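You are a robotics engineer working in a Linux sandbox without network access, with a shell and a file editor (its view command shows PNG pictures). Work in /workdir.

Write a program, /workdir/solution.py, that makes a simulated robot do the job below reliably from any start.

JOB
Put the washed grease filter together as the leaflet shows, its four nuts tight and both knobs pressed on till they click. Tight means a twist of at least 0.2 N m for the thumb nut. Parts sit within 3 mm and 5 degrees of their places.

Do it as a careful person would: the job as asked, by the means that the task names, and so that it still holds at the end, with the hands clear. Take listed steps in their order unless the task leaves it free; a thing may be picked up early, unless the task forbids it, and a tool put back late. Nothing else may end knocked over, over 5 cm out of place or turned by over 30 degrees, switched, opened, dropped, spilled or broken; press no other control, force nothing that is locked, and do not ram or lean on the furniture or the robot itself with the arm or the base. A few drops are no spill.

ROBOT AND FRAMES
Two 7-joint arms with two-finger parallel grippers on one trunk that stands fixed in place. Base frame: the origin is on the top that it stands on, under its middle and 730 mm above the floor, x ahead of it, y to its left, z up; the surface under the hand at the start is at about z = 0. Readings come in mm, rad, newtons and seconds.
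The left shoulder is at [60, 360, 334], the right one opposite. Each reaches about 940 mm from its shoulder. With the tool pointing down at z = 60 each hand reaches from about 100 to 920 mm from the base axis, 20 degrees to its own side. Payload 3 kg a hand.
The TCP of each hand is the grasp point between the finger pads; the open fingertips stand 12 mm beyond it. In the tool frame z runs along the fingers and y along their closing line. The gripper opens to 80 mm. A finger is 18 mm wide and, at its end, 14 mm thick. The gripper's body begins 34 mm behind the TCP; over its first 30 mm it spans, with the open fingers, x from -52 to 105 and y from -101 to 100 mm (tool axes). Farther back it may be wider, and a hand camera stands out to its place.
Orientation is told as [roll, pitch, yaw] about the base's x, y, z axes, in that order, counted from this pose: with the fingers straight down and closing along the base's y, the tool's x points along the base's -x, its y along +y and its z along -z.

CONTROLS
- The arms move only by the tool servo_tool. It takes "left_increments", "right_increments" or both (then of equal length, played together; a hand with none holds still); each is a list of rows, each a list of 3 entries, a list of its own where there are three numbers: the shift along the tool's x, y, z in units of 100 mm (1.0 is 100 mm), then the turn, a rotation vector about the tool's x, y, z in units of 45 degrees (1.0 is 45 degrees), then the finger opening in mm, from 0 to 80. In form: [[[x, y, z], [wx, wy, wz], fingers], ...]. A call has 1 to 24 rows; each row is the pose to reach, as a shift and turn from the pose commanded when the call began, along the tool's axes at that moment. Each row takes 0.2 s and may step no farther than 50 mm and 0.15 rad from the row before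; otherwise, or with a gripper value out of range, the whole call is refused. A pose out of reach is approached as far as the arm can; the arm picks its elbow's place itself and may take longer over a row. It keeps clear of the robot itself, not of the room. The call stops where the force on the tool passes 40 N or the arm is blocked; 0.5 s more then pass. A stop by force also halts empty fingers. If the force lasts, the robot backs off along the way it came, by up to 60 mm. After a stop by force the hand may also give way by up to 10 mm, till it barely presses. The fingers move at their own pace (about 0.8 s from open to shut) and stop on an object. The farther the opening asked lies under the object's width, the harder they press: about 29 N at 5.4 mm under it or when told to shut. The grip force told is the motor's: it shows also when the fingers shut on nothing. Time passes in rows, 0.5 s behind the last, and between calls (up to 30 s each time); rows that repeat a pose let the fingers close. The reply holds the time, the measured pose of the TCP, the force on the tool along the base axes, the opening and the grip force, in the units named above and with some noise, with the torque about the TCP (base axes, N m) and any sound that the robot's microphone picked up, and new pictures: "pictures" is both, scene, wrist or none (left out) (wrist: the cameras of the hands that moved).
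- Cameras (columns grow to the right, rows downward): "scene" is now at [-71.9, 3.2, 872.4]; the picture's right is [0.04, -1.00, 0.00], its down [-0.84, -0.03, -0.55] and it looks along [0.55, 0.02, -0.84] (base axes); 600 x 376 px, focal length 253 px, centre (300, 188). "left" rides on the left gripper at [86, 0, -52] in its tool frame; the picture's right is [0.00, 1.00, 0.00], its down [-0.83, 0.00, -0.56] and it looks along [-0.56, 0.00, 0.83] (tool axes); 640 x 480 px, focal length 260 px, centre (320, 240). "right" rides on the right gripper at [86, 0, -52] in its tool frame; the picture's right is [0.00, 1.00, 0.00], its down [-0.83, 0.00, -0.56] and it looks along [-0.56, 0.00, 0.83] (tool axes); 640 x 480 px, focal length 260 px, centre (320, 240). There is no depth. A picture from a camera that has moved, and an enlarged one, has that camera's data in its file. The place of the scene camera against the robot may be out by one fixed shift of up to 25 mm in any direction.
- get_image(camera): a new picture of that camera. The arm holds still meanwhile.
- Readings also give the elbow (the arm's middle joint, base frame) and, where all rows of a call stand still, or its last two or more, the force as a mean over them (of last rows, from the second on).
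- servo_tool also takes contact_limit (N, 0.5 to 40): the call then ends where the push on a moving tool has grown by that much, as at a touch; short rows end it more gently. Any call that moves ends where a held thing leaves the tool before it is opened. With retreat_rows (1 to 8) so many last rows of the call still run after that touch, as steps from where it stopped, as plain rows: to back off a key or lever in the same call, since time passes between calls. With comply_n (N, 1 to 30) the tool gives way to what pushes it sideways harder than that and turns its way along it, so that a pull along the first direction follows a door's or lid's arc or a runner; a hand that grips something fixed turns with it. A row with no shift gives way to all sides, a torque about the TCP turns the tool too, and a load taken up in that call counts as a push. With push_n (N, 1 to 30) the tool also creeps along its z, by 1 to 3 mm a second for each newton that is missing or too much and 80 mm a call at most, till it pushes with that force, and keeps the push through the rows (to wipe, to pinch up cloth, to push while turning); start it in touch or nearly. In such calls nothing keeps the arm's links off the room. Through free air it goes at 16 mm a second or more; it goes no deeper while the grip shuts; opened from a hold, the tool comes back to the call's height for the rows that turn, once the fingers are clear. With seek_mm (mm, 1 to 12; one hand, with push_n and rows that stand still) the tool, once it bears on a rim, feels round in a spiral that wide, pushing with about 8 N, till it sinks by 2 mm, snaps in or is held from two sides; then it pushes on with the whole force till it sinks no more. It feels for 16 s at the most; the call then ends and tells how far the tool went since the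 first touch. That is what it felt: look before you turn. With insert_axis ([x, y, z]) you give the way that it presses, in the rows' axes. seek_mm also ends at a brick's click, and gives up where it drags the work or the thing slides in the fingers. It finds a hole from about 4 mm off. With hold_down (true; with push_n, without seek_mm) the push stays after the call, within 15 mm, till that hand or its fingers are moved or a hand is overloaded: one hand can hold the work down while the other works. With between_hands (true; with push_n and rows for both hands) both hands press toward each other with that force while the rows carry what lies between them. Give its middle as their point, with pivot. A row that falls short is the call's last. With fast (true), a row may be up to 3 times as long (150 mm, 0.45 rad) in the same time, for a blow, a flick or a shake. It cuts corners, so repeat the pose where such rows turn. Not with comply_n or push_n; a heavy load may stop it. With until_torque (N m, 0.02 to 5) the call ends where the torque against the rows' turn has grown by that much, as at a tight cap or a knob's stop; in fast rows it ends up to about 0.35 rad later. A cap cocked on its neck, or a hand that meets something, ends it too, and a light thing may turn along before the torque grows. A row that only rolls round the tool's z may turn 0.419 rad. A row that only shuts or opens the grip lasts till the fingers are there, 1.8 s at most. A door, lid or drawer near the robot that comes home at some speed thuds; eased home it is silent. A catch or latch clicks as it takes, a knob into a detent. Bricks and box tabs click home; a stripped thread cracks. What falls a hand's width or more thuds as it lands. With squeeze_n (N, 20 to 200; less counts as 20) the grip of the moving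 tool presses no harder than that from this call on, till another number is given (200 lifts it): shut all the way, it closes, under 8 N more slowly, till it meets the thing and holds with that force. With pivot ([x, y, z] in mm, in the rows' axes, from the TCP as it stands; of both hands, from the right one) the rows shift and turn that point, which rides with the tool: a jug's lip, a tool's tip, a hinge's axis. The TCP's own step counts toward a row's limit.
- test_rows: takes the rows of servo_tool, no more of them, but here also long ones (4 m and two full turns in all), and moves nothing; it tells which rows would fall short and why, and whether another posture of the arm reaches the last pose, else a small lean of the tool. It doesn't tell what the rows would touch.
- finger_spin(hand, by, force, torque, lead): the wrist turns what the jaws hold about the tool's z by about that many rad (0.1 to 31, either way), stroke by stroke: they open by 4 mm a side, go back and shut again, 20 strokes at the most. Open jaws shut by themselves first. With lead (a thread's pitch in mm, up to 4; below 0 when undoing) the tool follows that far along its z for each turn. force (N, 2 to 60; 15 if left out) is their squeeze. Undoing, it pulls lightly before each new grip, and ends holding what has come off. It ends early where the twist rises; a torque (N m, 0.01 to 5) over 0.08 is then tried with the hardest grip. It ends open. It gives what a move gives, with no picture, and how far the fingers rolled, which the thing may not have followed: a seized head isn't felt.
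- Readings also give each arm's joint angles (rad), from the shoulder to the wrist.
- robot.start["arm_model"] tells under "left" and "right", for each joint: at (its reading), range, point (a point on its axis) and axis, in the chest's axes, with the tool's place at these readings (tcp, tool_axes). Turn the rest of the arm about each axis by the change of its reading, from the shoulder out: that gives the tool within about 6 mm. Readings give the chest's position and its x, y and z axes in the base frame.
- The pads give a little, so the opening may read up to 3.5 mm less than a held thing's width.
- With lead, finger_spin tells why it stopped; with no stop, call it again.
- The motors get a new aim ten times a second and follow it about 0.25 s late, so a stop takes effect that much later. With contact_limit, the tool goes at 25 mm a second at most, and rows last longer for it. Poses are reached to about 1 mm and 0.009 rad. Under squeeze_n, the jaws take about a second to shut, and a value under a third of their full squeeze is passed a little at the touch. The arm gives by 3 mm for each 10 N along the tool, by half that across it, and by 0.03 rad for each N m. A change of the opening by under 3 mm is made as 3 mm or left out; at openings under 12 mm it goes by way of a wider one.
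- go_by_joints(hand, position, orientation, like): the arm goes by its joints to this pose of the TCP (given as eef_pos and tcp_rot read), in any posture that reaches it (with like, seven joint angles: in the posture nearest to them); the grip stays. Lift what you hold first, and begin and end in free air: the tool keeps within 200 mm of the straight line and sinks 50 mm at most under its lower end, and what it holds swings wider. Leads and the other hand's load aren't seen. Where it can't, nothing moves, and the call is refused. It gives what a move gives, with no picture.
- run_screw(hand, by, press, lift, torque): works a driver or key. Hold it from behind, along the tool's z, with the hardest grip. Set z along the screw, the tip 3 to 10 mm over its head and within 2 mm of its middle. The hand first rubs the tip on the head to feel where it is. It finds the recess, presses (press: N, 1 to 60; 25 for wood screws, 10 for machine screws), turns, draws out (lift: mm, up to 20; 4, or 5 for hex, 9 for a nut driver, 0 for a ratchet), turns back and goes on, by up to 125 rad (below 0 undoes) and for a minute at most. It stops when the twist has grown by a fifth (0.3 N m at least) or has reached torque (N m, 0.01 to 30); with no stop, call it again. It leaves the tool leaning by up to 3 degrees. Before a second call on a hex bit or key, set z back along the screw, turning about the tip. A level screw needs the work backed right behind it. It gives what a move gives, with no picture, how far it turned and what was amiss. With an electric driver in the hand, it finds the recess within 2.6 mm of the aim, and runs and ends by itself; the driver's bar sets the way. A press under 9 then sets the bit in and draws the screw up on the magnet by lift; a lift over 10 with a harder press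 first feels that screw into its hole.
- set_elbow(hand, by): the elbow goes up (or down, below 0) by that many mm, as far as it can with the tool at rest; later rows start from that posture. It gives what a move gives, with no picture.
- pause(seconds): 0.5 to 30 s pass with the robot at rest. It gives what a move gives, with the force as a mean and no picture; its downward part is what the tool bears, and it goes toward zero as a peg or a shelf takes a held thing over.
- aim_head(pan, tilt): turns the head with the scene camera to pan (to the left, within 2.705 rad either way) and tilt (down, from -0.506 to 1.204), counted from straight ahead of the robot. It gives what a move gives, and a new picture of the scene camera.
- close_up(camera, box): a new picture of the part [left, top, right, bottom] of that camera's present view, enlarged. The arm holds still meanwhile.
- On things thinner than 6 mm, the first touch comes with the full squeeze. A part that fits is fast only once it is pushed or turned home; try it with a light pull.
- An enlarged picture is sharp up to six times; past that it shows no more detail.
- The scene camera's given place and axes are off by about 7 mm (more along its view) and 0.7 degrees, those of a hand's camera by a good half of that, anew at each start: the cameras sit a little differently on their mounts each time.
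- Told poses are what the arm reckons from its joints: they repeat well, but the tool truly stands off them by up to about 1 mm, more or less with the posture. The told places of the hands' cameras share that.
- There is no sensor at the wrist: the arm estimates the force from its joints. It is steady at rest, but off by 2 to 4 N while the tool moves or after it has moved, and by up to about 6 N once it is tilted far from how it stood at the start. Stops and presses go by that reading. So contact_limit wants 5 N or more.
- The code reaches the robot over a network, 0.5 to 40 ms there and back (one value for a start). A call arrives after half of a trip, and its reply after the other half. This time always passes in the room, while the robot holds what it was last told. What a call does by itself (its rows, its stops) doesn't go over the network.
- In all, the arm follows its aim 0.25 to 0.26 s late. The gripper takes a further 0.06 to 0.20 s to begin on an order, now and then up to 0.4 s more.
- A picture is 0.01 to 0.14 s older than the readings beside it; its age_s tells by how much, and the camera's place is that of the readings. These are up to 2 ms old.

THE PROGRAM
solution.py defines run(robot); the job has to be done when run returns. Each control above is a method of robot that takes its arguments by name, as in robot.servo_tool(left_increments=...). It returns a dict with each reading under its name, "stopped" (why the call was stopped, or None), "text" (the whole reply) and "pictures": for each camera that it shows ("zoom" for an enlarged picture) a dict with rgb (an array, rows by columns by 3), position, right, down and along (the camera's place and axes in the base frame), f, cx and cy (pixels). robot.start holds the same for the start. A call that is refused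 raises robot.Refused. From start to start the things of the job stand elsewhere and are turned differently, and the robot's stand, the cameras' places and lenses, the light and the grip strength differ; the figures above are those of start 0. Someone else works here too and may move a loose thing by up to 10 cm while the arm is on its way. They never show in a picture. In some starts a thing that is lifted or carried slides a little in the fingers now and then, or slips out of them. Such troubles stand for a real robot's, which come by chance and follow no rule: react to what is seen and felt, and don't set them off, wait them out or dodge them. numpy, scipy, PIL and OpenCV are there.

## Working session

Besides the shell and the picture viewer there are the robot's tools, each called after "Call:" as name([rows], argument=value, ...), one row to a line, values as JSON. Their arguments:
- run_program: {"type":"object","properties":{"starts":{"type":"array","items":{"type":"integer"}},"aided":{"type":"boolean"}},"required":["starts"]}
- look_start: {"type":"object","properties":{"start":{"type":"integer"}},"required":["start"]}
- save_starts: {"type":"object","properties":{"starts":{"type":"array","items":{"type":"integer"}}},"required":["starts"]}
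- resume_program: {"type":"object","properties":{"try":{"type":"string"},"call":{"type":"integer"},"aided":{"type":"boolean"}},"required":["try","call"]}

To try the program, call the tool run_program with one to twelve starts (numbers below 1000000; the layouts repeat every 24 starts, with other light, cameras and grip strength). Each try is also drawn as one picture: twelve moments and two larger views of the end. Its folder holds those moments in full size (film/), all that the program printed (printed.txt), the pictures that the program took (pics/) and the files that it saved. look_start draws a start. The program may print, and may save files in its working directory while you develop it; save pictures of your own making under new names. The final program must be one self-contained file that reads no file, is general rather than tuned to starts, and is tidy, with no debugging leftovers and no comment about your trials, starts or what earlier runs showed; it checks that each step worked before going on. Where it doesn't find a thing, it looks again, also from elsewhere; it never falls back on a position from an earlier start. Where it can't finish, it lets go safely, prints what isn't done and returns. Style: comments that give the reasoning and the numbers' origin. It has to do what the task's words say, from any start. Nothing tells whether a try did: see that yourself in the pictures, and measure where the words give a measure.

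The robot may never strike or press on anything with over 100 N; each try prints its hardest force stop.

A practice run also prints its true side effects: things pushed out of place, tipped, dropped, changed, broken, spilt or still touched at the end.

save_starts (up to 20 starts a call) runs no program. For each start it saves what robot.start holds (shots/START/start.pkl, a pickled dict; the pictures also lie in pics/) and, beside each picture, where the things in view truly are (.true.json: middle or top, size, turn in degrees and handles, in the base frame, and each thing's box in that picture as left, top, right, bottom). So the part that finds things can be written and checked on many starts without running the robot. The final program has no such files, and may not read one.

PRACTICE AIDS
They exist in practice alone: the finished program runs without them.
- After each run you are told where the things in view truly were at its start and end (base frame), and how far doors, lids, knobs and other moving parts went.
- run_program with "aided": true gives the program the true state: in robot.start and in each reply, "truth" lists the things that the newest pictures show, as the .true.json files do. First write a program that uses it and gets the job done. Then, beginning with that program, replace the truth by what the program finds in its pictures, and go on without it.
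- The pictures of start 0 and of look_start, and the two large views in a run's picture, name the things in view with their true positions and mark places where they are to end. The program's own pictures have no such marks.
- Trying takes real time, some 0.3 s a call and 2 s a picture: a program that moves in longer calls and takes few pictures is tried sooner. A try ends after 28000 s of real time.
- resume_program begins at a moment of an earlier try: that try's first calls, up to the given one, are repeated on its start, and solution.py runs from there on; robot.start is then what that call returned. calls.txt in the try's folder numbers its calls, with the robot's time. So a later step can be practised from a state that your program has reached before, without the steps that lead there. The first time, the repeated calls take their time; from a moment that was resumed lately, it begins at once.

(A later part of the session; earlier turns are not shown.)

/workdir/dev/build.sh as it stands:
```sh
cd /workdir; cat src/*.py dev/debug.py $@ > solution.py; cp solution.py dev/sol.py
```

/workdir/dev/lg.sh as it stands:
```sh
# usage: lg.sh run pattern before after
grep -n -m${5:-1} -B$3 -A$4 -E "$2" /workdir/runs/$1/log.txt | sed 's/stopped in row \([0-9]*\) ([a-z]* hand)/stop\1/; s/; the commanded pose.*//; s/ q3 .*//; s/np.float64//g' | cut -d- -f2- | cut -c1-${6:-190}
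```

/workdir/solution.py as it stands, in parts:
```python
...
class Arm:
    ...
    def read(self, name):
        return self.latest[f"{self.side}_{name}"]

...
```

```bash
cd /workdir; sed -n 331,640p src/70_job.py; cat dev/debug.py; cat dev/r9.py dev/r10.py dev/n.py
```

```text
        arm.move_by(vector, 2.0, contact_limit=TOUCH)
        return float((goal - arm.tool[:3, 3]) @ unit(vector))

    def let_go(self, arm):
        """Open the fingers. The part counts as astray till it is seen again."""
        self.missing = arm.load.shape, arm.tool @ arm.held
        arm.grip(arm.grasp.release)
        arm.load = None

    # -- taking up and laying aside

    def pick(self, part, seat):
        """Take a part up. Gives the arm, and whether it can go straight to the seat."""
        bench = self.bench
        part.misses += 1
        try:
            arm, grip, _ = plan_pick(bench, self.arms, part, seat)
            above = shift(z=95) @ part.place @ grip.tool
        except Miss:               # a close look may yet show a way
            arm = min(self.arms, key=lambda arm: abs(length(part.middle - arm.shoulder) - 550))
            above = tool_at(part.middle + (40, 0, 170), 0, 0.3)
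        arm.opening = 60.0
        self.travel(arm, above)
        self.inspect(arm, part, roughly=True)
        arm, grip, direct = plan_pick(bench, self.arms, part, seat)
        log("pick", arm.side, direct, show(grip.tool @ DOWN), grip.opening)
        tool = part.place @ grip.tool
        if arm.error(shift(z=45) @ tool) > 70:
            self.travel(arm, shift(z=80) @ tool)
        arm.opening = grip.opening
        unhindered(arm.move(tool @ shift(z=-45)))
        before = part.middle
        self.inspect(arm, part, roughly=False)
        # A round part's turn about its own axis is of no account.
        tool = shift(*part.middle - before) @ tool if part.shape in ROUND else part.place @ grip.tool
        unhindered(arm.move(tool @ shift(z=-24)))
        arm.settle(tool @ shift(z=-24))
        if self.lower(arm, 24 * tool[:3, 2]) > 4:
            raise Miss(f"the fingers met something on their way to a {part.shape.name}")
        arm.grip(0, squeeze_n=200)
        log("shut", arm.gap, arm.read("grasp_force"), show(inverse(tool) @ arm.tool))
        arm.load, arm.grasp = part, grip
        arm.held = grip.squared if arm.gap < grip.width + 1 else inverse(grip.tool)
        bench.loose.remove(part)
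        if not arm.holds:
            raise Miss(f"the fingers didn't close on the {part.shape.name}")
        return arm, direct

    def hand_over(self, giver):
        """Turn a baffle or bar the right way up. Gives the arm that holds it in the end."""
        taker = self.other(giver)
        self.park(taker)
        self.rise(giver)
        self.inspect_load(giver)
        offer, grip = plan_handover(self.bench, giver, taker)
        self.go(giver, offer)
        self.inspect_load(giver)
        tool = giver.tool @ giver.held @ grip.tool
        taker.opening = grip.opening
        self.go(taker, tool @ shift(z=-60))
        if self.lower(taker, 60 * tool[:3, 2]) < 4:
            taker.grip(0, squeeze_n=200)
        log("handover", show(offer @ DOWN), show(tool @ DOWN), show(inverse(tool) @ taker.tool), taker.gap, taker.read("wrist_force"), giver.read("joint angles"), taker.read("joint angles"))
        taker.load, taker.grasp, taker.held = giver.load, grip, grip.squared
        keeper, leaver = (taker, giver) if taker.holds else (giver, taker)
        leaver.grip(60)
        leaver.load = None
        unhindered(leaver.move(leaver.aim @ shift(z=-80)))
        self.park(leaver)
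        return keeper

    def lay_aside(self, arm, measure=True):
        part = arm.load
        self.rise(arm)
        if measure:
            self.inspect_load(arm)
        tool = plan_aside(self.bench, arm)
        log("aside", show(tool @ DOWN), "part", show(tool @ arm.held))
        self.travel(arm, shift(z=14) @ tool)
        arm.settle(shift(z=14) @ tool)
        self.lower(arm, -14 * Z)
        if not arm.holds:
            raise Miss(f"the {part.shape.name} has left the fingers")
        self.bench.loose.append(Part(part.shape, arm.tool @ arm.held, 1.0))
        arm.grip(arm.grasp.opening)
        arm.load = None

    # -- putting in

    def holding(self, arm, place):
        """The tool's pose that holds the load at a pose given in the frame's axes."""
        return self.bench.frame @ place @ inverse(arm.held)

    def astray(self, arm, way):
        """The load's pose in the axes of its seat."""
        return inverse(self.bench.frame @ way) @ arm.tool @ arm.held

    def line_up(self, arm, way, entry):
        """Go to where the load is about to meet the frame, and measure there once more."""
        if crowding(self.bench, arm, arm.grasp.release, self.holding(arm, way)) == np.inf:
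            raise Miss(f"the {arm.load.shape.name} has slid too far in the fingers")
        unhindered(arm.move(self.holding(arm, entry), 6.0, contact_limit=BRUSH))
        if arm.load.shape in (SHORT, LONG):
            self.inspect_frame(arm)
        else:                      # too little of the frame shows from here
            self.inspect_load(arm)
        if arm.error(self.holding(arm, entry)) > 3:
            unhindered(arm.move(self.holding(arm, entry)))
        arm.settle(self.holding(arm, entry))

    def lay_baffle(self, arm, seat, way):
        """A baffle has about a millimetre of play along its length, and the motors aim no finer
        than that. So the end under the camera goes in first, slanting and short of its wall;
        it slides up to the wall, and then the other end comes down."""
        toward, half = np.sign(arm.held[0, 0]), seat.shape.size[0] / 2
        inside = (UPPER_LEDGE if seat.shape is SHORT else RIM) - seat.place[2, 3] - 4

        def slanted(slant, short_by, height):
            return way @ turned_about(shift(-toward * short_by, 0, height),
                                      (toward * half, 0, height), turn(toward * slant * Y))

        entry = slanted(0.1, 1.5, seat.lead_in + 3)
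        stages = [slanted(0.1, 1.5, z) for z in np.linspace(seat.lead_in + 1, inside, 7)]
        stages += [slanted(0.1, -0.3, inside)] * 2
        stages += [slanted(0.1 * part, -0.3, inside * part) for part in np.linspace(1, 0, 7)[1:]]
        stages += [slanted(0, 0, -1)]
        self.travel(arm, self.raised(arm, self.holding(arm, entry)))
        self.inspect_frame(arm)
        for _ in range(3):
            self.line_up(arm, way, entry)
            offset = arm.aim @ inverse(self.holding(arm, entry))
            reply = arm.follow([offset @ self.holding(arm, stage) for stage in stages],
                               contact_limit=BRUSH)
            if reply["stopped"] and self.astray(arm, way)[2, 3] < 8:
                self.push(arm, 6, comply_n=3)          # it is in, but rubs on a wall
            self.inspect_frame(arm)
            log("seated", reply["stopped"], arm.read("wrist_force"), show(self.astray(arm, way)))
            # Caught on a ledge or tooth, an end would be 8 mm up at least.
            if apply(self.astray(arm, way), [half * X, -half * X])[:, 2].max() < 5.5:
                return
            unhindered(arm.move_by(20 * Z, 10.0))
        raise Miss(f"the {seat.shape.name} doesn't go in")

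    def push(self, arm, force, **options):
        reply = arm.call("servo_tool", **arm.rows([arm.aim] * 5), push_n=force, **options)
        arm.aim = arm.tool
        log("push", force, options, reply["stopped"], reply.get("heard"), reply.get(f"the {arm.side} tool went since the first touch"))
        return reply

    def put_over(self, arm, seat, way):
        """Lower a bar, nut or knob over its studs or pin till it bears. Gives its height."""
        ends = np.array([X, -X]) * STUD_X * (seat.shape is BAR)

        def is_over():
            return apply(self.astray(arm, way), ends)[:, 2].max() < seat.lead_in - 4.5

        if seat.shape in ROUND and length(self.astray(arm, way)[:2, 3]) < 4 and is_over():
            return self.astray(arm, way)[2, 3]         # it was let go there before
        entry = shift(z=seat.lead_in + 4) @ way
        above = self.raised(arm, self.holding(arm, entry))
        if seat.shape is BAR:      # from here the camera sees the nearer studs past the bar
            above = shift(*(self.bench.frame - above)[:2, 3] / 2, 25) @ above @ shift(-70)
        self.travel(arm, above)
        self.inspect_frame(arm)
        self.travel(arm, self.raised(arm, self.holding(arm, entry)))
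        for along in (0, 4, -4):   # the frame's ends show little, so it may be off lengthwise
            self.line_up(arm, way, shift(along) @ entry)
            self.lower(arm, -(seat.lead_in + 5) * Z)
            log("lowered", arm.read("wrist_force"), show(self.astray(arm, way)))
            if not is_over():
                self.push(arm, 8, seek_mm=4 if seat.shape is BAR else 3)
            if seat.shape is BAR and self.astray(arm, way)[2, 3] > 3:
                self.push(arm, 10, comply_n=3)         # it rubs on the studs
                self.inspect_load(arm)                 # or has turned, with one end caught
            log("over", is_over(), show(self.astray(arm, way)))
            if is_over():
                return self.astray(arm, way)[2, 3]
        raise Miss(f"the {seat.shape.name} doesn't go on")

    def screw_nut(self, arm, seat, way):
        """The nut slips 10 mm over the stud, and then has some seven turns of thread to go."""
        height = self.put_over(arm, seat, way)
        # Pads that took the nut squarely tell its axis better than the camera does.
        axis = apply(arm.tool @ arm.held, NUT.size[2] * Z)
        if length(axis[:2] - arm.tool[:2, 3]) < 2.5:
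            axis[:2] = arm.tool[:2, 3]
        self.let_go(arm)
        unhindered(arm.move(tool_at(axis, heading(-arm.tool[:3, 0]))))
        self.tighten(arm, axis, height)

    def tighten(self, arm, axis, height):
        """Turn the nut down, stroke by stroke. The grip is light at first, so that it slips
        before it harms the thread. The nut is tight when the twist has stopped two firm strokes.
        Not every stroke on a tight nut ends so, since a weak grip slips at about that twist."""
        first, last = self.sweep(arm, axis - height * Z)
        lowest, opening = axis[2] - height + 0.5, NUT.size[0] + 8
        sunk, stops, arm.opening = 0.0, 0, opening
        for _ in range(int(14 * 2 * np.pi / (first - last))):       # twice the turns it takes
            firm = sunk > height - 3
            unhindered(arm.roll(axis, first, 0))
            arm.grip(0, squeeze_n=40 if firm else 20)
            if abs(arm.gap - NUT.size[0]) > 3.5:
                raise Miss("the thumb nut isn't between the fingers")
            sink = min(axis[2] - lowest, THREAD_PITCH * (first - last) / (2 * np.pi))
            reply = arm.roll(axis, last, sink, until_torque=TWIST)
            sunk += THREAD_PITCH * (first - arm.lean_and_twist(arm.tool)[1]) / (2 * np.pi)
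            # The arm gives by 0.15 mm for each newton sideways, which tells of an axis that is off.
            force = np.array(arm.read("wrist_force")) * (1, 1, 0)
            log("stroke", sunk, firm, arm.gap, arm.read("wrist_force"), arm.tool[:3, 3], reply["stopped"])
            axis = np.r_[axis[:2], max(arm.tool[2, 3], lowest)] + 0.12 * force * (length(force) > 5)
            arm.grip(opening, squeeze_n=200)
            stops += firm and "torque grew" in (reply["stopped"] or "")
            if stops == 2:
                break
        if not stops:
            raise Miss("the thumb nut doesn't come tight")

    def sweep(self, arm, place):
        """The longest run of twists in which the hand is free at a place: from and to."""
        twists = np.linspace(2.6, -2.6, 27)
        runs = [[]]
        for twist in twists:
            tool = tool_at(place, arm.mid_yaw(place) + twist)
            if separation(make_hand(40.0), tool, LEAFLET, self.bench.leaflet) > 6:
                runs[-1].append(twist)
            else:
                runs.append([])
        run = max(runs, key=len)
        if len(run) < 3:
            raise Miss("there is no room to turn the thumb nut")
        return run[0], run[-1]

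    def press_knob(self, arm, seat, way):
        """The knob slips over the pin till 1 mm is left, and snaps home under a firm push."""
        self.put_over(arm, seat, way)
        if self.push(arm, FIRM, comply_n=3).get("heard"):
            return
        # The pads may have slid along the knob. Shut fingertips on its top can't.
        self.let_go(arm)
        top = apply(self.bench.frame @ way, KNOB.size[2] * Z)
        unhindered(arm.move(tool_at(top + 20 * Z, heading(-arm.tool[:3, 0]))))
        arm.grip(0)
        self.lower(arm, -12 * Z)
        if not self.push(arm, FIRM).get("heard"):
            print("A knob was pressed on twice, but no click was heard.")

    def confirm(self, arm, seat, way):
        """Let go, and see that the part sits where it should. One view can't tell an end that
        is raised from one that is nearer, so there are two, 70 mm apart across the part, and
        more if those leave a doubt."""
        if arm.load:
            self.let_go(arm)
        unhindered(arm.move_by(50 * Z))
        views, above = [arm.look_all()], arm.aim
        inward = np.sign(apply(inverse(above), self.bench.frame[:3, 3])[1]) or 1
        for step in ((0, 70 * inward, -60), (-70, 0, -100), (0, -50 * inward, -80)):
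            self.travel(arm, above @ shift(*step))
            views.append(arm.look_all())
            if self.sits(seat.shape, way, views[-2:]):
                seat.filled, self.missing = True, None
                return
        raise Miss(f"the {seat.shape.name} doesn't sit in its place")

    def sits(self, shape, way, views):
        """Whether some views show a part at its seat. What the fits are off by is allowed for:
        a part that is caught on something is at least 8 mm too high, and a nut or knob at the
        right height can't be beside its stud or pin by less than 11 mm."""
        bench = self.bench
        frame = self.fit_frame(views, bench.frame, [(shape, bench.frame @ way)])
        if frame.support < 0.35:
            return False
        bench.frame = frame.place
        goal, ends = bench.frame @ way, shape.size[0] / 2 * np.array([X, -X])
        guesses = [shift(z=z) @ goal for z in (0, 4, 8, 16)]
        if shape in ROUND:
            guesses += [shift(x, y) @ goal for x in (-4, 0, 4) for y in (-4, 0, 4) if x or y]
        else:                      # either end may be caught
            guesses += [goal @ turned_about(np.eye(4), end, turn(np.sign(end[0]) * z / shape.size[0] * Y))
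                        for end in ends for z in (8, 16, 25)]
        fit = best_fit(shape, guesses, views, (2, 1.5), (1, 0.7, 0.5),
                       slack=(1.5, 1.5, 2, 0.02, 0.02, 0.02), others=bench.things())
        log("confirm", shape.name, round(fit.support, 2), show(inverse(goal) @ fit.place), "frame", frame.support)
        for view in views: keep(view, [(shape, fit.place)])
        off = np.abs(apply(inverse(goal) @ fit.place, ends) - ends)
        return fit.support > 0.35 and (off < ((7, 7, 4.5) if shape in ROUND else (4.5, 3, 4.5))).all()


def run(robot):
    job = Job(robot)
    try:
        job.work()
    except Lost as reason:
        print(f"Giving up: {reason}.")
    for arm in job.arms:
        try:
            job.free_hand(arm)
            job.park(arm)
        except Miss as miss:
            print(f"While clearing away: {miss}.")
    missing = [seat.shape.name for seat in job.bench.seats if not seat.filled]
    print("Not done: " + ", ".join(missing) + "." if missing else "The filter is together.")

import time as _time
np.set_printoptions(precision=2, suppress=True, linewidth=200)
_T0 = _time.time(); _N = [0]; _LOG = open("log.txt", "a")
def log(*a):
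    a = [x[:x.index(" (")].replace("stopped in row ", "stop") + x[x.index("):"):][1:26] if isinstance(x, str) and x.startswith("stopped in row") else x for x in a]
    print(f"{_time.time()-_T0:4.0f}", *[round(float(x), 2) if isinstance(x, (float, np.floating)) else x for x in a], flush=True, file=_LOG)
def show(p):
    return "(%.1f %.1f %.1f|%.1f %.1f %.1f)" % (*p[:3, 3], *np.degrees(turn_of(p)))
def keep(view, items):
    im = np.clip(255 * (view.rgb[:, :, ::-1] / 255) ** 0.75, 0, 255).astype(np.uint8).copy()
    for sh, pl in items:
        P, N, off, w = match_edges(sh, pl, view, 0.6)
        for u, q in zip(view.project(P)[0], w):
            cv2.circle(im, tuple(np.round(u * 16).astype(int).tolist()), 14, (0, 255, 0) if q > .4 else (0, 0, 255), -1, cv2.LINE_AA, 4)
    _N[0] += 1
    cv2.imwrite(f"k{_N[0]:03d}.jpg", im); print("k%d" % _N[0], end=" ", file=_LOG)
import pickle as _pickle
def dump(tag, views, shape, point, things):
    _pickle.dump(dict(views=[(dict(v.picture, rgb=np.asarray(v.rgb).astype(np.uint8)), v.mount) for v in views], shape=shape.name, point=point, things=[(s.name, p) for s, p in things]), open(f"{tag}{_N[0]:03d}.pkl", "wb"))
import builtins; _print = builtins.print
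def print(*a, **k):
    _print(*a, **k)
    if "file" not in k: _print("%4.0f >>" % (_time.time() - _T0), *a, file=_LOG, flush=True)
_run = run
def run(robot):
    rng = np.random.default_rng(int(robot.start["pictures"]["scene"]["rgb"].astype(np.int64).sum()))
    drops = {int(rng.integers(0, 5)), int(rng.integers(5, 11)), int(rng.integers(11, 17))}
    log("drops", drops)
    plain = Job.inspect_frame
    def inspect_frame(self, arm):
        k = sum(s.filled for s in self.bench.seats)
        if arm.load and k in drops:
            drops.remove(k)
            arm.move(shift(*rng.uniform(-30, 30, 2)) @ turned_about(arm.aim, arm.aim[:3, 3], turn(rng.uniform(-.4, .4) * Z)))
            arm.grip(arm.grasp.width + 14); arm.grip(0)
            raise Miss("TEST DROP")
        return plain(self, arm)
    Job.inspect_frame = inspect_frame
    _run(robot)
_run = run
def run(robot):
    global make_seats
    _ms = make_seats
    def make_seats():
        seats = _ms()
        for s in seats[:FILLED]: s.filled = True
        return seats
    plain, first = Job.survey, [1]
    def survey(self):
        plain(self)
        if first:
            first.clear(); self.search(self.bench.seats[FILLED].shape, shift(*POINT))
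    Job.survey = survey
    plain_fill = Job.fill
    def fill(self, seat):
        if self.bench.seats[FILLED].filled: raise Lost("enough")
        plain_fill(self, seat)
    Job.fill = fill
    _run(robot)
_run2 = run
def run(robot):
    global FILLED, POINT
    t = robot.start["time_s"]
    FILLED, POINT = (1, (490, -40, 60)) if t < 150 else (4, (460, 25, 60)) if t < 400 else (7, (480, 200, 60))
    _run2(robot)
```

```bash
cd /workdir; rm -rf src_034; cp -r src src_034; sh dev/build.sh; python3 -c "import ast;ast.parse(open('solution.py').read())"; tail -5 solution.py
```

```text
    _pickle.dump(dict(views=[(dict(v.picture, rgb=np.asarray(v.rgb).astype(np.uint8)), v.mount) for v in views], shape=shape.name, point=point, things=[(s.name, p) for s, p in things]), open(f"{tag}{_N[0]:03d}.pkl", "wb"))
import builtins; _print = builtins.print
def print(*a, **k):
    _print(*a, **k)
    if "file" not in k: _print("%4.0f >>" % (_time.time() - _T0), *a, file=_LOG, flush=True)
```

Call:
run_program(starts=[27,30,31,33,34,35])

```text
start 27: the program ran to its end; ended at 1174 s after 846 calls; force stops 0; side effects: pressed on wide window with the arm or base; picture: runs/035_start27/film.png
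truly, at the start (base frame, mm): filter frame middle [499.0, -154.0, 37.0], turned 90.0 degrees; short baffle middle [693.0, -411.0, 16.0], turned -180.0 degrees; short baffle middle [627.0, -411.0, 16.0], turned -180.0 degrees; short baffle middle [534.0, -573.0, 16.0], turned 1.0 degrees; short baffle middle [495.0, -412.0, 16.0], turned -180.0 degrees; short baffle middle [429.0, -413.0, 16.0], turned -180.0 degrees; long baffle middle [657.0, 119.0, 16.0], turned -180.0 degrees; long baffle middle [587.0, 119.0, 16.0], turned -180.0 degrees; long baffle middle [517.0, 118.0, 16.0], turned -180.0 degrees; long baffle middle [412.0, 127.0, 16.0], turned 173.0 degrees; clamp bar middle [694.0, -153.0, 18.0], turned 90.0 degrees; clamp bar middle [638.0, -153.0, 18.0], turned 90.0 degrees; lifting knob middle [670.0, -532.0, 20.0], turned 63.0 degrees; lifting knob middle [435.0, -575.0, 20.0], turned -126.0 degrees; thumb nut middle [707.0, 266.0, 16.0], turned -163.0 degrees; thumb nut middle [367.0, 280.0, 13.0], turned 4.0 degrees
truly, at the end (base frame, mm): filter frame middle [498.0, -154.0, 37.0], turned 91.0 degrees; short baffle middle [498.0, -98.0, 24.0], turned -89.0 degrees; short baffle middle [499.0, -210.0, 24.0], turned -89.0 degrees; short baffle middle [498.0, -153.0, 24.0], turned 91.0 degrees; short baffle middle [500.0, -265.0, 24.0], turned -89.0 degrees; short baffle middle [497.0, -42.0, 24.0], turned 91.0 degrees; long baffle middle [499.0, -126.0, 32.0], turned 91.0 degrees; long baffle middle [497.0, -70.0, 32.0], turned -89.0 degrees; long baffle middle [500.0, -237.0, 32.0], turned -89.0 degrees; long baffle middle [498.0, -182.0, 32.0], turned -89.0 degrees; clamp bar middle [571.0, -154.0, 49.0], turned 91.0 degrees; clamp bar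 middle [424.0, -155.0, 49.0], turned 90.0 degrees; lifting knob middle [571.0, -154.0, 61.0], turned 153.0 degrees; lifting knob middle [424.0, -155.0, 61.0], turned 56.0 degrees; thumb nut middle [571.0, -12.0, 57.0], turned 55.0 degrees; thumb nut middle [573.0, -294.0, 57.0], turned -99.0 degrees
Trying again: stopped in row 4 (left hand): the held thing left the tool; the commanded pose is now the measured one.
Trying again: stopped in row 17 (left hand): the arm was blocked (upper arm on something outside); the commanded pose is now the measured one.
While starting over: stopped in row 1 (left hand): the arm was blocked (upper arm on something outside); the commanded pose is now the measured one.
Trying again: stopped in row 2 (left hand): the arm was blocked (upper arm on something outside); the commanded pose is now the measured one.
While starting over: stopped in row 1 (left hand): the arm was blocked (upper arm on something outside); the commanded pose is now the measured one.
Trying again: stopped in row 2 (left hand): the arm was blocked (upper arm on something outside); the commanded pose is now the measured one.
While starting over: stopped in row 1 (left hand): the arm was blocked (upper arm on something outside); the commanded pose is now the measured one.
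Trying again: stopped in row 1 (left hand): the arm was blocked (upper arm on something outside); the commanded pose is now the measured one.
While starting over: stopped in row 2 (left hand): the arm was blocked; the commanded pose is now the measured one.
Trying again: stopped in row 2 (left hand): the arm was blocked (upper arm on something outside); the commanded pose is now the measured one.
Trying again: a thumb nut doesn't lie as it was thought to.
The filter is together.

start 30: the program ran to its end; ended at 1173 s after 755 calls; force stops 0; side effects: none; picture: runs/035_start30/film.png
truly, at the start (base frame, mm): filter frame middle [449.0, 3.0, 37.0], turned 90.0 degrees; short baffle middle [642.0, -254.0, 16.0], turned -180.0 degrees; short baffle middle [576.0, -255.0, 16.0], turned -180.0 degrees; short baffle middle [510.0, -255.0, 16.0], turned -180.0 degrees; short baffle middle [604.0, -436.0, 16.0], turned -123.0 degrees; short baffle middle [343.0, -347.0, 16.0], turned -133.0 degrees; long baffle middle [609.0, 275.0, 16.0], turned -180.0 degrees; long baffle middle [539.0, 275.0, 16.0], turned -180.0 degrees; long baffle middle [370.0, 470.0, 15.0], turned 74.0 degrees; long baffle middle [399.0, 275.0, 16.0], turned -180.0 degrees; clamp bar middle [644.0, 4.0, 18.0], turned 90.0 degrees; clamp bar middle [588.0, 3.0, 18.0], turned 90.0 degrees; lifting knob middle [490.0, -439.0, 20.0], turned -84.0 degrees; lifting knob middle [374.0, -223.0, 20.0], turned -84.0 degrees; thumb nut middle [350.0, 377.0, 16.0], turned 5.0 degrees; thumb nut middle [483.0, 222.0, 16.0], turned 86.0 degrees
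truly, at the end (base frame, mm): filter frame middle [448.0, 3.0, 37.0], turned 90.0 degrees; short baffle middle [448.0, -52.0, 24.0], turned -90.0 degrees; short baffle middle [447.0, 115.0, 24.0], turned 90.0 degrees; short baffle middle [449.0, -108.0, 24.0], turned -90.0 degrees; short baffle middle [448.0, 4.0, 24.0], turned -90.0 degrees; short baffle middle [449.0, 59.0, 24.0], turned 90.0 degrees; long baffle middle [448.0, -25.0, 32.0], turned -90.0 degrees; long baffle middle [448.0, 87.0, 32.0], turned -90.0 degrees; long baffle middle [448.0, 31.0, 32.0], turned 90.0 degrees; long baffle middle [448.0, -81.0, 32.0], turned -90.0 degrees; clamp bar middle [522.0, 3.0, 49.0], turned 90.0 degrees; clamp bar middle [375.0, 4.0, 49.0], turned 90.0 degrees; lifting knob middle [522.0, 3.0, 61.0], turned 123.0 degrees; lifting knob middle [375.0, 4.0, 61.0], turned 5.0 degrees; thumb nut middle [375.0, -138.0, 57.0], turned -134.0 degrees; thumb nut middle [374.0, 144.0, 57.0], turned -41.0 degrees
Trying again: the fingers didn't close on the thumb nut.
Trying again: a thumb nut doesn't lie as it was thought to.
Trying again: stopped in row 14 (right hand): the held thing left the tool; the commanded pose is now the measured one.
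The filter is together.

start 31: the program ran to its end; ended at 1221 s after 746 calls; force stops 0; side effects: none; picture: runs/035_start31/film.png
truly, at the start (base frame, mm): filter frame middle [445.0, 22.0, 37.0], turned 90.0 degrees; short baffle middle [637.0, -235.0, 16.0], turned -180.0 degrees; short baffle middle [571.0, -235.0, 16.0], turned -180.0 degrees; short baffle middle [505.0, -236.0, 16.0], turned -180.0 degrees; short baffle middle [595.0, -441.0, 15.0], turned 105.0 degrees; short baffle middle [364.0, -272.0, 16.0], turned -178.0 degrees; long baffle middle [605.0, 295.0, 16.0], turned -180.0 degrees; long baffle middle [535.0, 295.0, 16.0], turned -180.0 degrees; long baffle middle [656.0, 477.0, 16.0], turned -175.0 degrees; long baffle middle [339.0, 478.0, 16.0], turned -133.0 degrees; clamp bar middle [640.0, 23.0, 18.0], turned 90.0 degrees; clamp bar middle [584.0, 23.0, 18.0], turned 90.0 degrees; lifting knob middle [636.0, -341.0, 20.0], turned -107.0 degrees; lifting knob middle [415.0, -381.0, 20.0], turned -150.0 degrees; thumb nut middle [663.0, 311.0, 16.0], turned 47.0 degrees; thumb nut middle [487.0, 349.0, 16.0], turned 24.0 degrees
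truly, at the end (base frame, mm): filter frame middle [444.0, 23.0, 37.0], turned 90.0 degrees; short baffle middle [444.0, 79.0, 24.0], turned 90.0 degrees; short baffle middle [443.0, 135.0, 24.0], turned 90.0 degrees; short baffle middle [444.0, -89.0, 24.0], turned -90.0 degrees; short baffle middle [443.0, 23.0, 24.0], turned -90.0 degrees; short baffle middle [444.0, -33.0, 24.0], turned -90.0 degrees; long baffle middle [444.0, 106.0, 32.0], turned -90.0 degrees; long baffle middle [443.0, -61.0, 32.0], turned -90.0 degrees; long baffle middle [443.0, -5.0, 32.0], turned -90.0 degrees; long baffle middle [444.0, 50.0, 32.0], turned -90.0 degrees; clamp bar middle [517.0, 24.0, 49.0], turned 90.0 degrees; clamp bar middle [370.0, 24.0, 49.0], turned 90.0 degrees; lifting knob middle [517.0, 24.0, 61.0], turned -17.0 degrees; lifting knob middle [370.0, 24.0, 61.0], turned -60.0 degrees; thumb nut middle [518.0, 164.0, 57.0], turned -76.0 degrees; thumb nut middle [370.0, 164.0, 57.0], turned -77.0 degrees
Trying again: no way to take a long baffle.
Trying again: a thumb nut doesn't lie as it was thought to.
The filter is together.

start 33: the program ran to its end; ended at 1226 s after 730 calls; force stops 0; side effects: none; picture: runs/035_start33/film.png
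truly, at the start (base frame, mm): filter frame middle [449.0, 40.0, 37.0], turned 90.0 degrees; short baffle middle [640.0, -219.0, 16.0], turned 180.0 degrees; short baffle middle [574.0, -219.0, 16.0], turned 180.0 degrees; short baffle middle [508.0, -219.0, 16.0], turned 180.0 degrees; short baffle middle [378.0, -210.0, 16.0], turned 32.0 degrees; short baffle middle [380.0, -365.0, 16.0], turned 169.0 degrees; long baffle middle [610.0, 311.0, 16.0], turned 180.0 degrees; long baffle middle [540.0, 311.0, 16.0], turned 180.0 degrees; long baffle middle [376.0, 348.0, 16.0], turned 100.0 degrees; long baffle middle [344.0, 479.0, 12.0], turned 3.0 degrees; clamp bar middle [644.0, 39.0, 18.0], turned 90.0 degrees; clamp bar middle [589.0, 48.0, 18.0], turned 92.0 degrees; lifting knob middle [625.0, -359.0, 20.0], turned 101.0 degrees; lifting knob middle [495.0, -407.0, 20.0], turned 5.0 degrees; thumb nut middle [669.0, 230.0, 16.0], turned -27.0 degrees; thumb nut middle [427.0, 437.0, 16.0], turned -138.0 degrees
truly, at the end (base frame, mm): filter frame middle [448.0, 41.0, 37.0], turned 90.0 degrees; short baffle middle [448.0, 97.0, 24.0], turned -90.0 degrees; short baffle middle [447.0, -15.0, 24.0], turned -90.0 degrees; short baffle middle [448.0, 152.0, 24.0], turned 90.0 degrees; short baffle middle [448.0, -71.0, 24.0], turned -90.0 degrees; short baffle middle [449.0, 40.0, 24.0], turned -90.0 degrees; long baffle middle [447.0, 13.0, 32.0], turned -90.0 degrees; long baffle middle [448.0, -43.0, 32.0], turned -90.0 degrees; long baffle middle [448.0, 125.0, 32.0], turned 90.0 degrees; long baffle middle [449.0, 68.0, 32.0], turned -90.0 degrees; clamp bar middle [522.0, 41.0, 49.0], turned 90.0 degrees; clamp bar middle [375.0, 42.0, 49.0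], turned 90.0 degrees; lifting knob middle [375.0, 42.0, 61.0], turned -169.0 degrees; lifting knob middle [522.0, 41.0, 61.0], turned 126.0 degrees; thumb nut middle [374.0, -100.0, 57.0], turned 153.0 degrees; thumb nut middle [522.0, 181.0, 57.0], turned 48.0 degrees
Trying again: a short baffle doesn't lie as it was thought to.
Trying again: no way to take a short baffle.
Trying again: no way to take a short baffle.
Trying again: no way to take a short baffle.
Trying again: a long baffle doesn't lie as it was thought to.
Trying again: stopped in row 2 (left hand): the held thing left the tool; the commanded pose is now the measured one.
Trying again: stopped in row 5 (right hand): the held thing left the tool; the commanded pose is now the measured one.
The filter is together.

start 34: the program ran to its end; ended at 1200 s after 804 calls; force stops 1, the hardest at 40 N; side effects: none; picture: runs/035_start34/film.png
truly, at the start (base frame, mm): filter frame middle [431.0, 13.0, 37.0], turned 90.0 degrees; short baffle middle [623.0, -245.0, 16.0], turned 180.0 degrees; short baffle middle [557.0, -245.0, 16.0], turned 180.0 degrees; short baffle middle [583.0, -351.0, 16.0], turned -89.0 degrees; short baffle middle [361.0, -358.0, 16.0], turned -88.0 degrees; short baffle middle [386.0, -440.0, 16.0], turned -98.0 degrees; long baffle middle [592.0, 285.0, 16.0], turned 180.0 degrees; long baffle middle [516.0, 327.0, 16.0], turned 176.0 degrees; long baffle middle [452.0, 285.0, 16.0], turned 180.0 degrees; long baffle middle [382.0, 285.0, 16.0], turned 180.0 degrees; clamp bar middle [626.0, 13.0, 18.0], turned 90.0 degrees; clamp bar middle [570.0, 13.0, 18.0], turned 90.0 degrees; lifting knob middle [520.0, -504.0, 12.0], turned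 -135.0 degrees; lifting knob middle [613.0, -408.0, 20.0], turned -77.0 degrees; thumb nut middle [681.0, 232.0, 13.0], turned 92.0 degrees; thumb nut middle [652.0, 429.0, 16.0], turned -22.0 degrees
truly, at the end (base frame, mm): filter frame middle [430.0, 14.0, 37.0], turned 90.0 degrees; short baffle middle [429.0, 127.0, 24.0], turned 90.0 degrees; short baffle middle [431.0, -97.0, 24.0], turned -90.0 degrees; short baffle middle [430.0, 70.0, 24.0], turned 90.0 degrees; short baffle middle [431.0, -41.0, 24.0], turned -90.0 degrees; short baffle middle [431.0, 15.0, 24.0], turned -90.0 degrees; long baffle middle [429.0, -14.0, 32.0], turned -90.0 degrees; long baffle middle [431.0, 42.0, 32.0], turned 90.0 degrees; long baffle middle [431.0, -69.0, 32.0], turned -90.0 degrees; long baffle middle [429.0, 98.0, 32.0], turned -90.0 degrees; clamp bar middle [503.0, 16.0, 49.0], turned 90.0 degrees; clamp bar middle [356.0, 15.0, 49.0], turned 90.0 degrees; lifting knob middle [503.0, 16.0, 61.0], turned -34.0 degrees; lifting knob middle [356.0, 15.0, 61.0], turned 12.0 degrees; thumb nut middle [504.0, -126.0, 57.0], turned 75.0 degrees; thumb nut middle [503.0, 156.0, 57.0], turned -137.0 degrees
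Trying again: the knob doesn't sit in its place.
The filter is together.

start 35: the program ran to its end; ended at 1358 s after 871 calls; force stops 0; side effects: none; picture: runs/035_start35/film.png
truly, at the start (base frame, mm): filter frame middle [446.0, 13.0, 37.0], turned 91.0 degrees; short baffle middle [649.0, -285.0, 16.0], turned -7.0 degrees; short baffle middle [583.0, -330.0, 16.0], turned 2.0 degrees; short baffle middle [510.0, -244.0, 16.0], turned -179.0 degrees; short baffle middle [444.0, -245.0, 16.0], turned -179.0 degrees; short baffle middle [332.0, -315.0, 16.0], turned -50.0 degrees; long baffle middle [602.0, 288.0, 16.0], turned -179.0 degrees; long baffle middle [333.0, 304.0, 12.0], turned -175.0 degrees; long baffle middle [521.0, 312.0, 16.0], turned 169.0 degrees; long baffle middle [374.0, 476.0, 12.0], turned -88.0 degrees; clamp bar middle [641.0, 16.0, 18.0], turned 91.0 degrees; clamp bar middle [585.0, 15.0, 18.0], turned 91.0 degrees; lifting knob middle [655.0, -392.0, 20.0], turned 64.0 degrees; lifting knob middle [620.0, -442.0, 20.0], turned -24.0 degrees; thumb nut middle [411.0, 384.0, 16.0], turned -22.0 degrees; thumb nut middle [653.0, 316.0, 16.0], turned -77.0 degrees
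truly, at the end (base frame, mm): filter frame middle [445.0, 8.0, 37.0], turned 93.0 degrees; short baffle middle [442.0, 64.0, 24.0], turned -88.0 degrees; short baffle middle [445.0, 9.0, 24.0], turned 93.0 degrees; short baffle middle [440.0, 121.0, 24.0], turned 93.0 degrees; short baffle middle [449.0, -104.0, 24.0], turned -88.0 degrees; short baffle middle [447.0, -47.0, 24.0], turned 93.0 degrees; long baffle middle [446.0, -19.0, 32.0], turned -88.0 degrees; long baffle middle [441.0, 93.0, 32.0], turned -87.0 degrees; long baffle middle [448.0, -75.0, 32.0], turned -87.0 degrees; long baffle middle [444.0, 37.0, 32.0], turned 93.0 degrees; clamp bar middle [369.0, 5.0, 67.0], turned 93.0 degrees; clamp bar middle [378.0, 6.0, 50.0], turned 90.0 degrees; lifting knob middle [655.0, -392.0, 20.0], turned 64.0 degrees; lifting knob middle [620.0, -442.0, 20.0], turned -24.0 degrees; thumb nut middle [411.0, 384.0, 16.0], turned -22.0 degrees; thumb nut middle [653.0, 316.0, 16.0], turned -77.0 degrees
Trying again: the short baffle doesn't go in.
Trying again: a short baffle doesn't lie as it was thought to.
Trying again: a long baffle doesn't lie as it was thought to.
Trying again: no way to take a long baffle.
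Trying again: a clamp bar doesn't lie as it was thought to.
Trying again: stopped in row 3 (left hand): the force on the tool changed by as much as was asked; the commanded pose now lies on the row's line, as far along as the tool got.
While starting over: stopped in row 4 (left hand): the held thing left the tool; the commanded pose is now the measured one.
Trying again: the clamp bar doesn't sit in its place.
Trying again: the clamp bar doesn't sit in its place.
Trying again: the clamp bar doesn't sit in its place.
Trying again: the clamp bar doesn't sit in its place.
Trying again: the clamp bar doesn't sit in its place.
Trying again: the clamp bar doesn't sit in its place.
Trying again: the clamp bar doesn't sit in its place.
Trying again: the clamp bar doesn't sit in its place.
Trying again: the clamp bar doesn't sit in its place.
Giving up: a clamp bar doesn't get to its place.
Not done: clamp bar, clamp bar, thumb nut, thumb nut, thumb nut, thumb nut, knob, knob.
```

```bash
cd /workdir; sh dev/lg.sh 035_start27 "held thing left" 14 40 1 260
```

```text
 796 stroke 0.83 False 25.4 [-3.6, 0.5, 3.0] [424.  -13.   72.9] None
 811 stroke 1.66 False 24.8 [-0.3, 0.3, 2.5] [424.  -12.9  72.7] None
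 829 stroke 2.48 False 24.8 [-1.0, 3.3, 0.5] [423.7 -12.9  72.5] None
 847 stroke 3.31 False 24.8 [-0.8, 2.2, 2.1] [424.1 -13.1  72.1] None
 867 stroke 4.14 False 24.8 [-0.3, 1.0, 2.1] [424.  -13.4  71.8] None
 889 stroke 4.97 False 24.8 [-0.9, 0.6, 0.0] [424.  -13.3  71.4] None
 910 stroke 5.79 True 24.6 [-0.8, 1.8, 1.3] [423.9 -13.2  71.2] None
 932 stroke 6.42 True 24.8 [-1.2, 0.5, 1.3] [423.9 -13.3  71.4] stop13: the torque grew by the 
 945 stroke 6.7 True 24.8 [-2.3, 0.6, 0.2] [423.8 -13.2  71.1] stop7: the torque grew by the 
 951 confirm thumb nut 0.61 (-1.1 -0.7 1.7|-0.0 -1.6 0.0) frame 0.54
k114 k115  956 inspect thumb nut 0.68 (704.0 217.4 8.9|-3.6 -1.1 -2.4) was (704.2 219.3 8.1|-0.7 -2.2 -0.1)
k116  958 pick left True (0.0 0.0 14.5|0.0 0.0 -45.0) 39.0
 959 inspect thumb nut 0.77 (704.3 218.4 9.4|-3.1 -1.5 -7.2) was (703.8 218.1 8.8|-0.0 -0.0 -2.4)
k117  965 shut 25.1 25.3 (-0.2 -0.1 -0.0|-0.0 0.2 0.1)
164: 967 >> Trying again: stop4: the held thing left the tool
 983 fallen [(0.71, 200, 200, True, '(649 115 13)', 'roll -179'), (0.71, 200, 200, True, '(649 115 13)', 'roll -179'), (0.71, 200, 200, True, '(649 115 13)', 'roll -179'), (0.09, -76, -76, False, '(641 87 92)', 'roll 4')]
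k118 k119 k120  991 inspect thumb nut 0.84 (648.3 114.8 24.6|-178.6 -4.4 -7.8) was (648.0 114.6 23.9|-178.8 -0.2 -10.2)
k121  991 pick left False (1.0 -2.1 -0.0|121.0 -76.6 56.4) 39.0
 993 inspect thumb nut 0.94 (649.3 114.7 25.3|178.7 3.6 -1.2) was (649.2 115.0 24.6|-179.9 -4.4 -0.0)
k122  998 shut 25.1 25.8 (0.1 0.1 0.4|-0.0 -0.1 0.0)
1000 load 0.9 (0.3 -0.1 -0.7|-0.1 -0.4 -0.1) in hand (1.8 -0.1 1.1|12 gap 25.1
k123 1003 aside (488.2 125.7 24.6|7.9 -29.3 29.3) part (487.4 125.0 22.8|-102.1 31.8 -61.2)
1010 >> Trying again: stop17: the arm was blocked (upper arm on something outside)
1013 elbow left 33.89 [ 1.7  0.6 -1. ] [ 1.7  0.5 -1. ] 31.62 (2.0 -1.7 -0.4|0.1 0.0 0.1) stopped (left hand): the arm was blocked (upper arm on something outside)
1017 aside (488.2 125.7 24.6|7.9 -29.3 29.3) part (487.4 125.0 22.8|-102.1 31.8 -61.2)
1020 >> While starting over: stop1: the arm was blocked (upper arm on something outside)
1023 >> Trying again: stop2: the arm was blocked (upper arm on something outside)
1024 >> While starting over: stop1: the arm was blocked (upper arm on something outside)
1029 >> Trying again: stop2: the arm was blocked (upper arm on something outside)
1030 >> While starting over: stop1: the arm was blocked (upper arm on something outside)
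1031 >> Trying again: stop1: the arm was blocked (upper arm on something outside)
1032 >> While starting over: stop2: the arm was blocked
1036 >> Trying again: stop2: the arm was blocked (upper arm on something outside)
1039 elbow left 13.7 [ 1.7 -0.3 -1.6] [ 1.8 -0.2 -1.7] 4.7 (-0.3 -0.2 0.0|0.1 0.2 0.2) None
1043 untwisted [0.0, 0.0, -0.0, 2.0, 0.0, 1.1, -0.0] (620.4 360.2 344.1|-0.1 -0.1 -0.0)
1075 parts k0.8(434 -577) k0.8(669 -534) t0.7(444 104) t0.2(741 225)
1084 parts k0.8(434 -577) k0.8(669 -534) t0.7(706 267) t0.7(444 104) t0.5(363 280)
1105 inspect thumb nut 0.9 (444.1 105.8 24.7|-179.8 0.2 0.6) was (444.2 104.1 24.1|-178.0 -0.6 -1.7)
k124 1106 pick left False (2.1 -0.9 0.1|152.0 -30.5 70.9) 39.0
1107 inspect thumb nut 0.94 (444.1 105.9 25.3|179.7 0.1 -2.3) was (444.0 105.9 24.7|-180.0 0.2 0.0)
k125 1114 shut 25.1 26.1 (-0.4 0.4 -0.0|0.1 0.2 0.2)
1116 load 0.91 (0.9 -0.3 -0.5|-0.1 -0.6 -0.1) in hand (2.4 -0.3 1.2|15 gap 25.1
k126 1117 aside (488.3 90.7 25.0|-39.0 -10.4 -145.5) part (489.4 91.6 22.7|6.7 -102.0 38.6)
1130 elbow left 13.51 [-0.2  0.5  0.7] [-0.   0.5  0.5] 4.24 (-0.0 -0.3 0.6|0.2 0.1 -0.1) None
1154 inspect thumb nut 0.42 (491.1 69.3 20.6|-72.7 -56.4 -11.0) was (489.5 92.1 23.9|7.0 -102.0 38.4)
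k127 1154 >> Trying again: a thumb nut doesn't lie as it was thought to.
1171 fallen [(0.58, 116, 116, True, '(490 72 21)', 'roll 90'), (0.58, 115, 115, True, '(490 72 21)', 'roll 90'), (0.57, 112, 112, True, '(490 72 21)', 'roll 90'), (0.18, -46, -46, False, '(482 85 16)', 'roll -87')]
k128 k129 k130 1184 inspect thumb nut 0.62 (499.5 77.1 22.4|58.1 -75.3 -10.8) was (498.6 77.4 21.1|54.8 -71.6 -11.5)
k131 1184 pick left False (2.1 2.1 11.3|-85.4 -35.2 -111.5) 39.0
1186 inspect thumb nut 0.6 (499.6 77.0 23.0|58.1 -75.5 -10.9) was (499.5 77.1 22.4|58.1 -75.3 -10.8)
k132 1191 shut 24.6 25.8 (-0.2 -0.1 -0.0|-0.1 -0.2 0.2)
1194 load 0.8 (1.7 0.0 -1.0|-0.0 -5.0 0.0) in hand (11.3 0.0 5.6|-8 gap 24.6
k133 1195 aside (523.3 90.8 24.4|-39.0 -10.4 -145.5) part (529.4 94.3 13.9|24.3 -31.8 -14.2)
1201 elbow left 41.75 [-0.4  0.8  0.9] [-0.1  0.6  0.5] 6.74 (-0.1 0.3 0.0|-0.1 -0.4 -0.2) None
1223 inspect thumb nut 0.74 (527.3 93.1 8.8|0.7 -2.7 -1.1) was (529.4 94.0 14.1|24.6 -31.6 -14.1)
```

View /workdir/runs/035_start27/film.png

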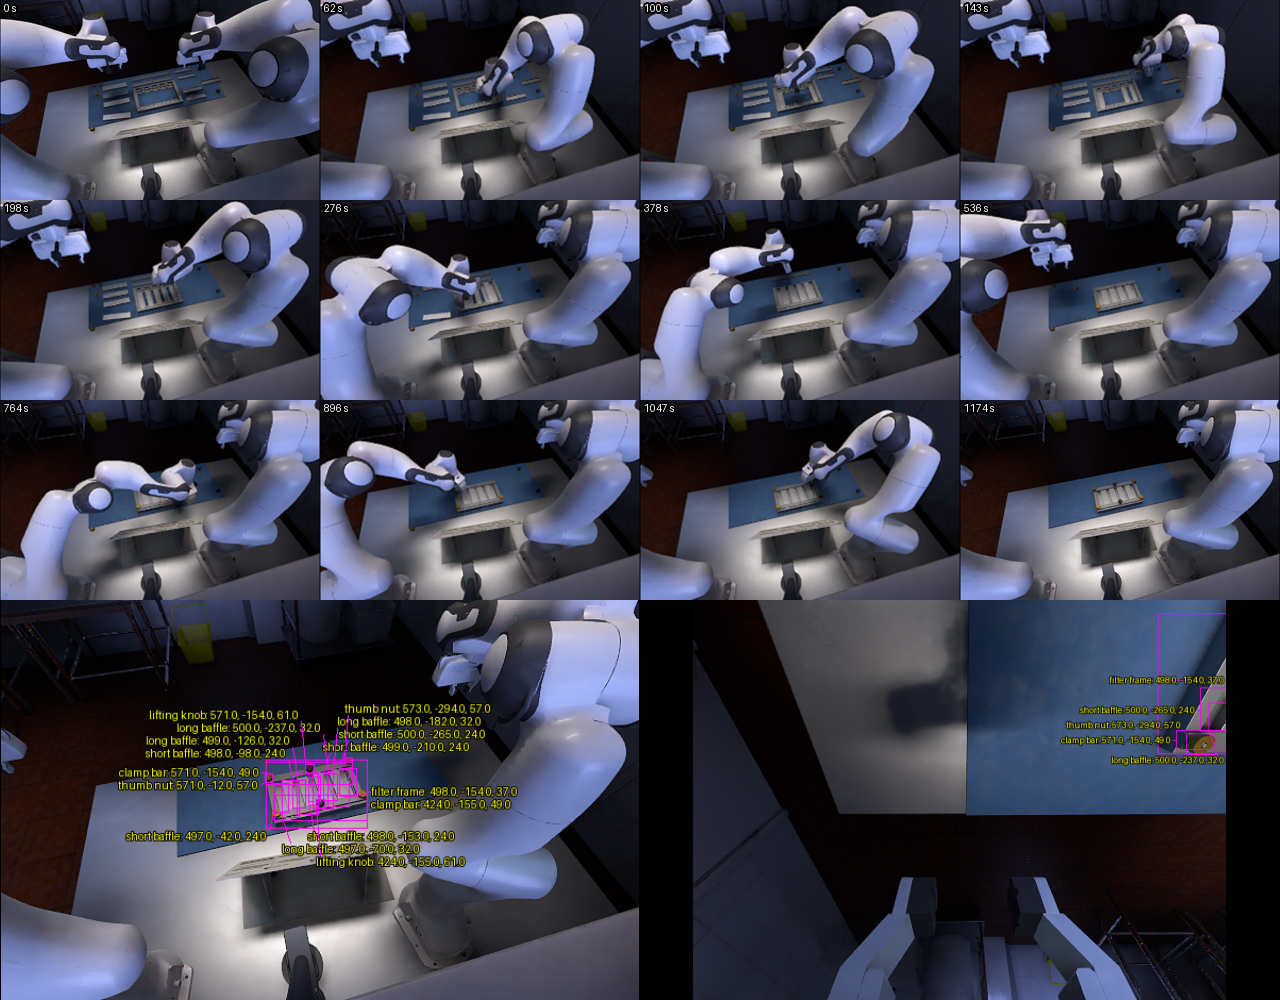

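```bash
cd /workdir; ls runs/035_start27 | head -20; grep -n "blocked" runs/035_start27/calls.txt | head -3 | cut -c1-300; sed -n 1,3p runs/035_start27/calls.txt | cut -c1-400; grep -n "elbow\|untwist" runs/035_start27/log.txt | cut -c1-200 | head -40; grep -o "q3 [-0-9.]* sag [-0-9]*" runs/035_start27/log.txt | tr '\n' ';'
```

```text
calls.txt
film
film.png
k001.jpg
k002.jpg
k003.jpg
k004.jpg
k005.jpg
k006.jpg
k007.jpg
k008.jpg
k009.jpg
k010.jpg
k011.jpg
k012.jpg
k013.jpg
k014.jpg
k015.jpg
k016.jpg
k017.jpg
1 3.5 s servo_tool
2 4.8 s servo_tool
3 4.8 s close_up
82:k63 k64  472 untwisted [-0.1, 0.0, 0.1, 2.0, 0.0, 1.1, 0.0] (619.7 -359.6 343.6|0.2 -0.0 -0.2)
173:1013 elbow left 33.89 [ 1.7  0.6 -1. ] [ 1.7  0.5 -1. ] 31.62 (2.0 -1.7 -0.4|0.1 0.0 0.1) stopped (left hand): the arm was blocked (upper arm on something outside); the commanded pose is now the m
183:1039 elbow left 13.7 [ 1.7 -0.3 -1.6] [ 1.8 -0.2 -1.7] 4.7 (-0.3 -0.2 0.0|0.1 0.2 0.2) None
184:1043 untwisted [0.0, 0.0, -0.0, 2.0, 0.0, 1.1, -0.0] (620.4 360.2 344.1|-0.1 -0.1 -0.0)
193:1130 elbow left 13.51 [-0.2  0.5  0.7] [-0.   0.5  0.5] 4.24 (-0.0 -0.3 0.6|0.2 0.1 -0.1) None
203:1201 elbow left 41.75 [-0.4  0.8  0.9] [-0.1  0.6  0.5] 6.74 (-0.1 0.3 0.0|-0.1 -0.4 -0.2) None
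208:1245 elbow left 31.47 [0.6 1.1 0.7] [0.8 1.  0.3] 7.6 (-0.5 1.1 -2.4|0.3 -0.4 -0.0) None
250:1673 untwisted [0.2, 0.0, -0.2, 2.0, 0.0, 1.1, -0.0] (620.8 359.8 344.1|-0.0 -0.1 -0.2)
275:1942 elbow right 10.74 [-0.8  0.3  1.1] [-0.7  0.2  0.9] 4.17 (1.2 -0.1 -0.3|-0.0 0.0 -0.0) None
277:k159 k160 1955 untwisted [-0.4, 0.0, 0.4, 2.0, -0.0, 1.1, 0.0] (620.4 -359.8 343.7|-0.0 0.3 0.2)
q3 0.3 sag 1;q3 0.21 sag 1;q3 0.12 sag 1;q3 0.02 sag 0;q3 0.0 sag 1;q3 0.1 sag 1;q3 0.56 sag 4;q3 0.48 sag 7;q3 0.35 sag 6;q3 0.59 sag 7;q3 0.52 sag 10;q3 0.39 sag 8;q3 0.63 sag 6;q3 0.54 sag 10;q3 0.41 sag 9;q3 0.72 sag 6;q3 0.62 sag 10;q3 0.51 sag 10;q3 0.57 sag 9;q3 0.4 sag 8;q3 -0.18 sag 2;q3 -0.17 sag 2;q3 -0.1 sag 1;q3 -0.21 sag 3;q3 -0.19 sag 2;q3 -0.13 sag 2;q3 0.42 sag 9;q3 0.4 sag 10;q3 0.34 sag 9;q3 0.09 sag 1;q3 0.19 sag 2;q3 0.16 sag 1;q3 0.33 sag 8;q3 0.24 sag 3;q3 0.46 sag 5;q3 0.32 sag 0;q3 0.44 sag 6;
```

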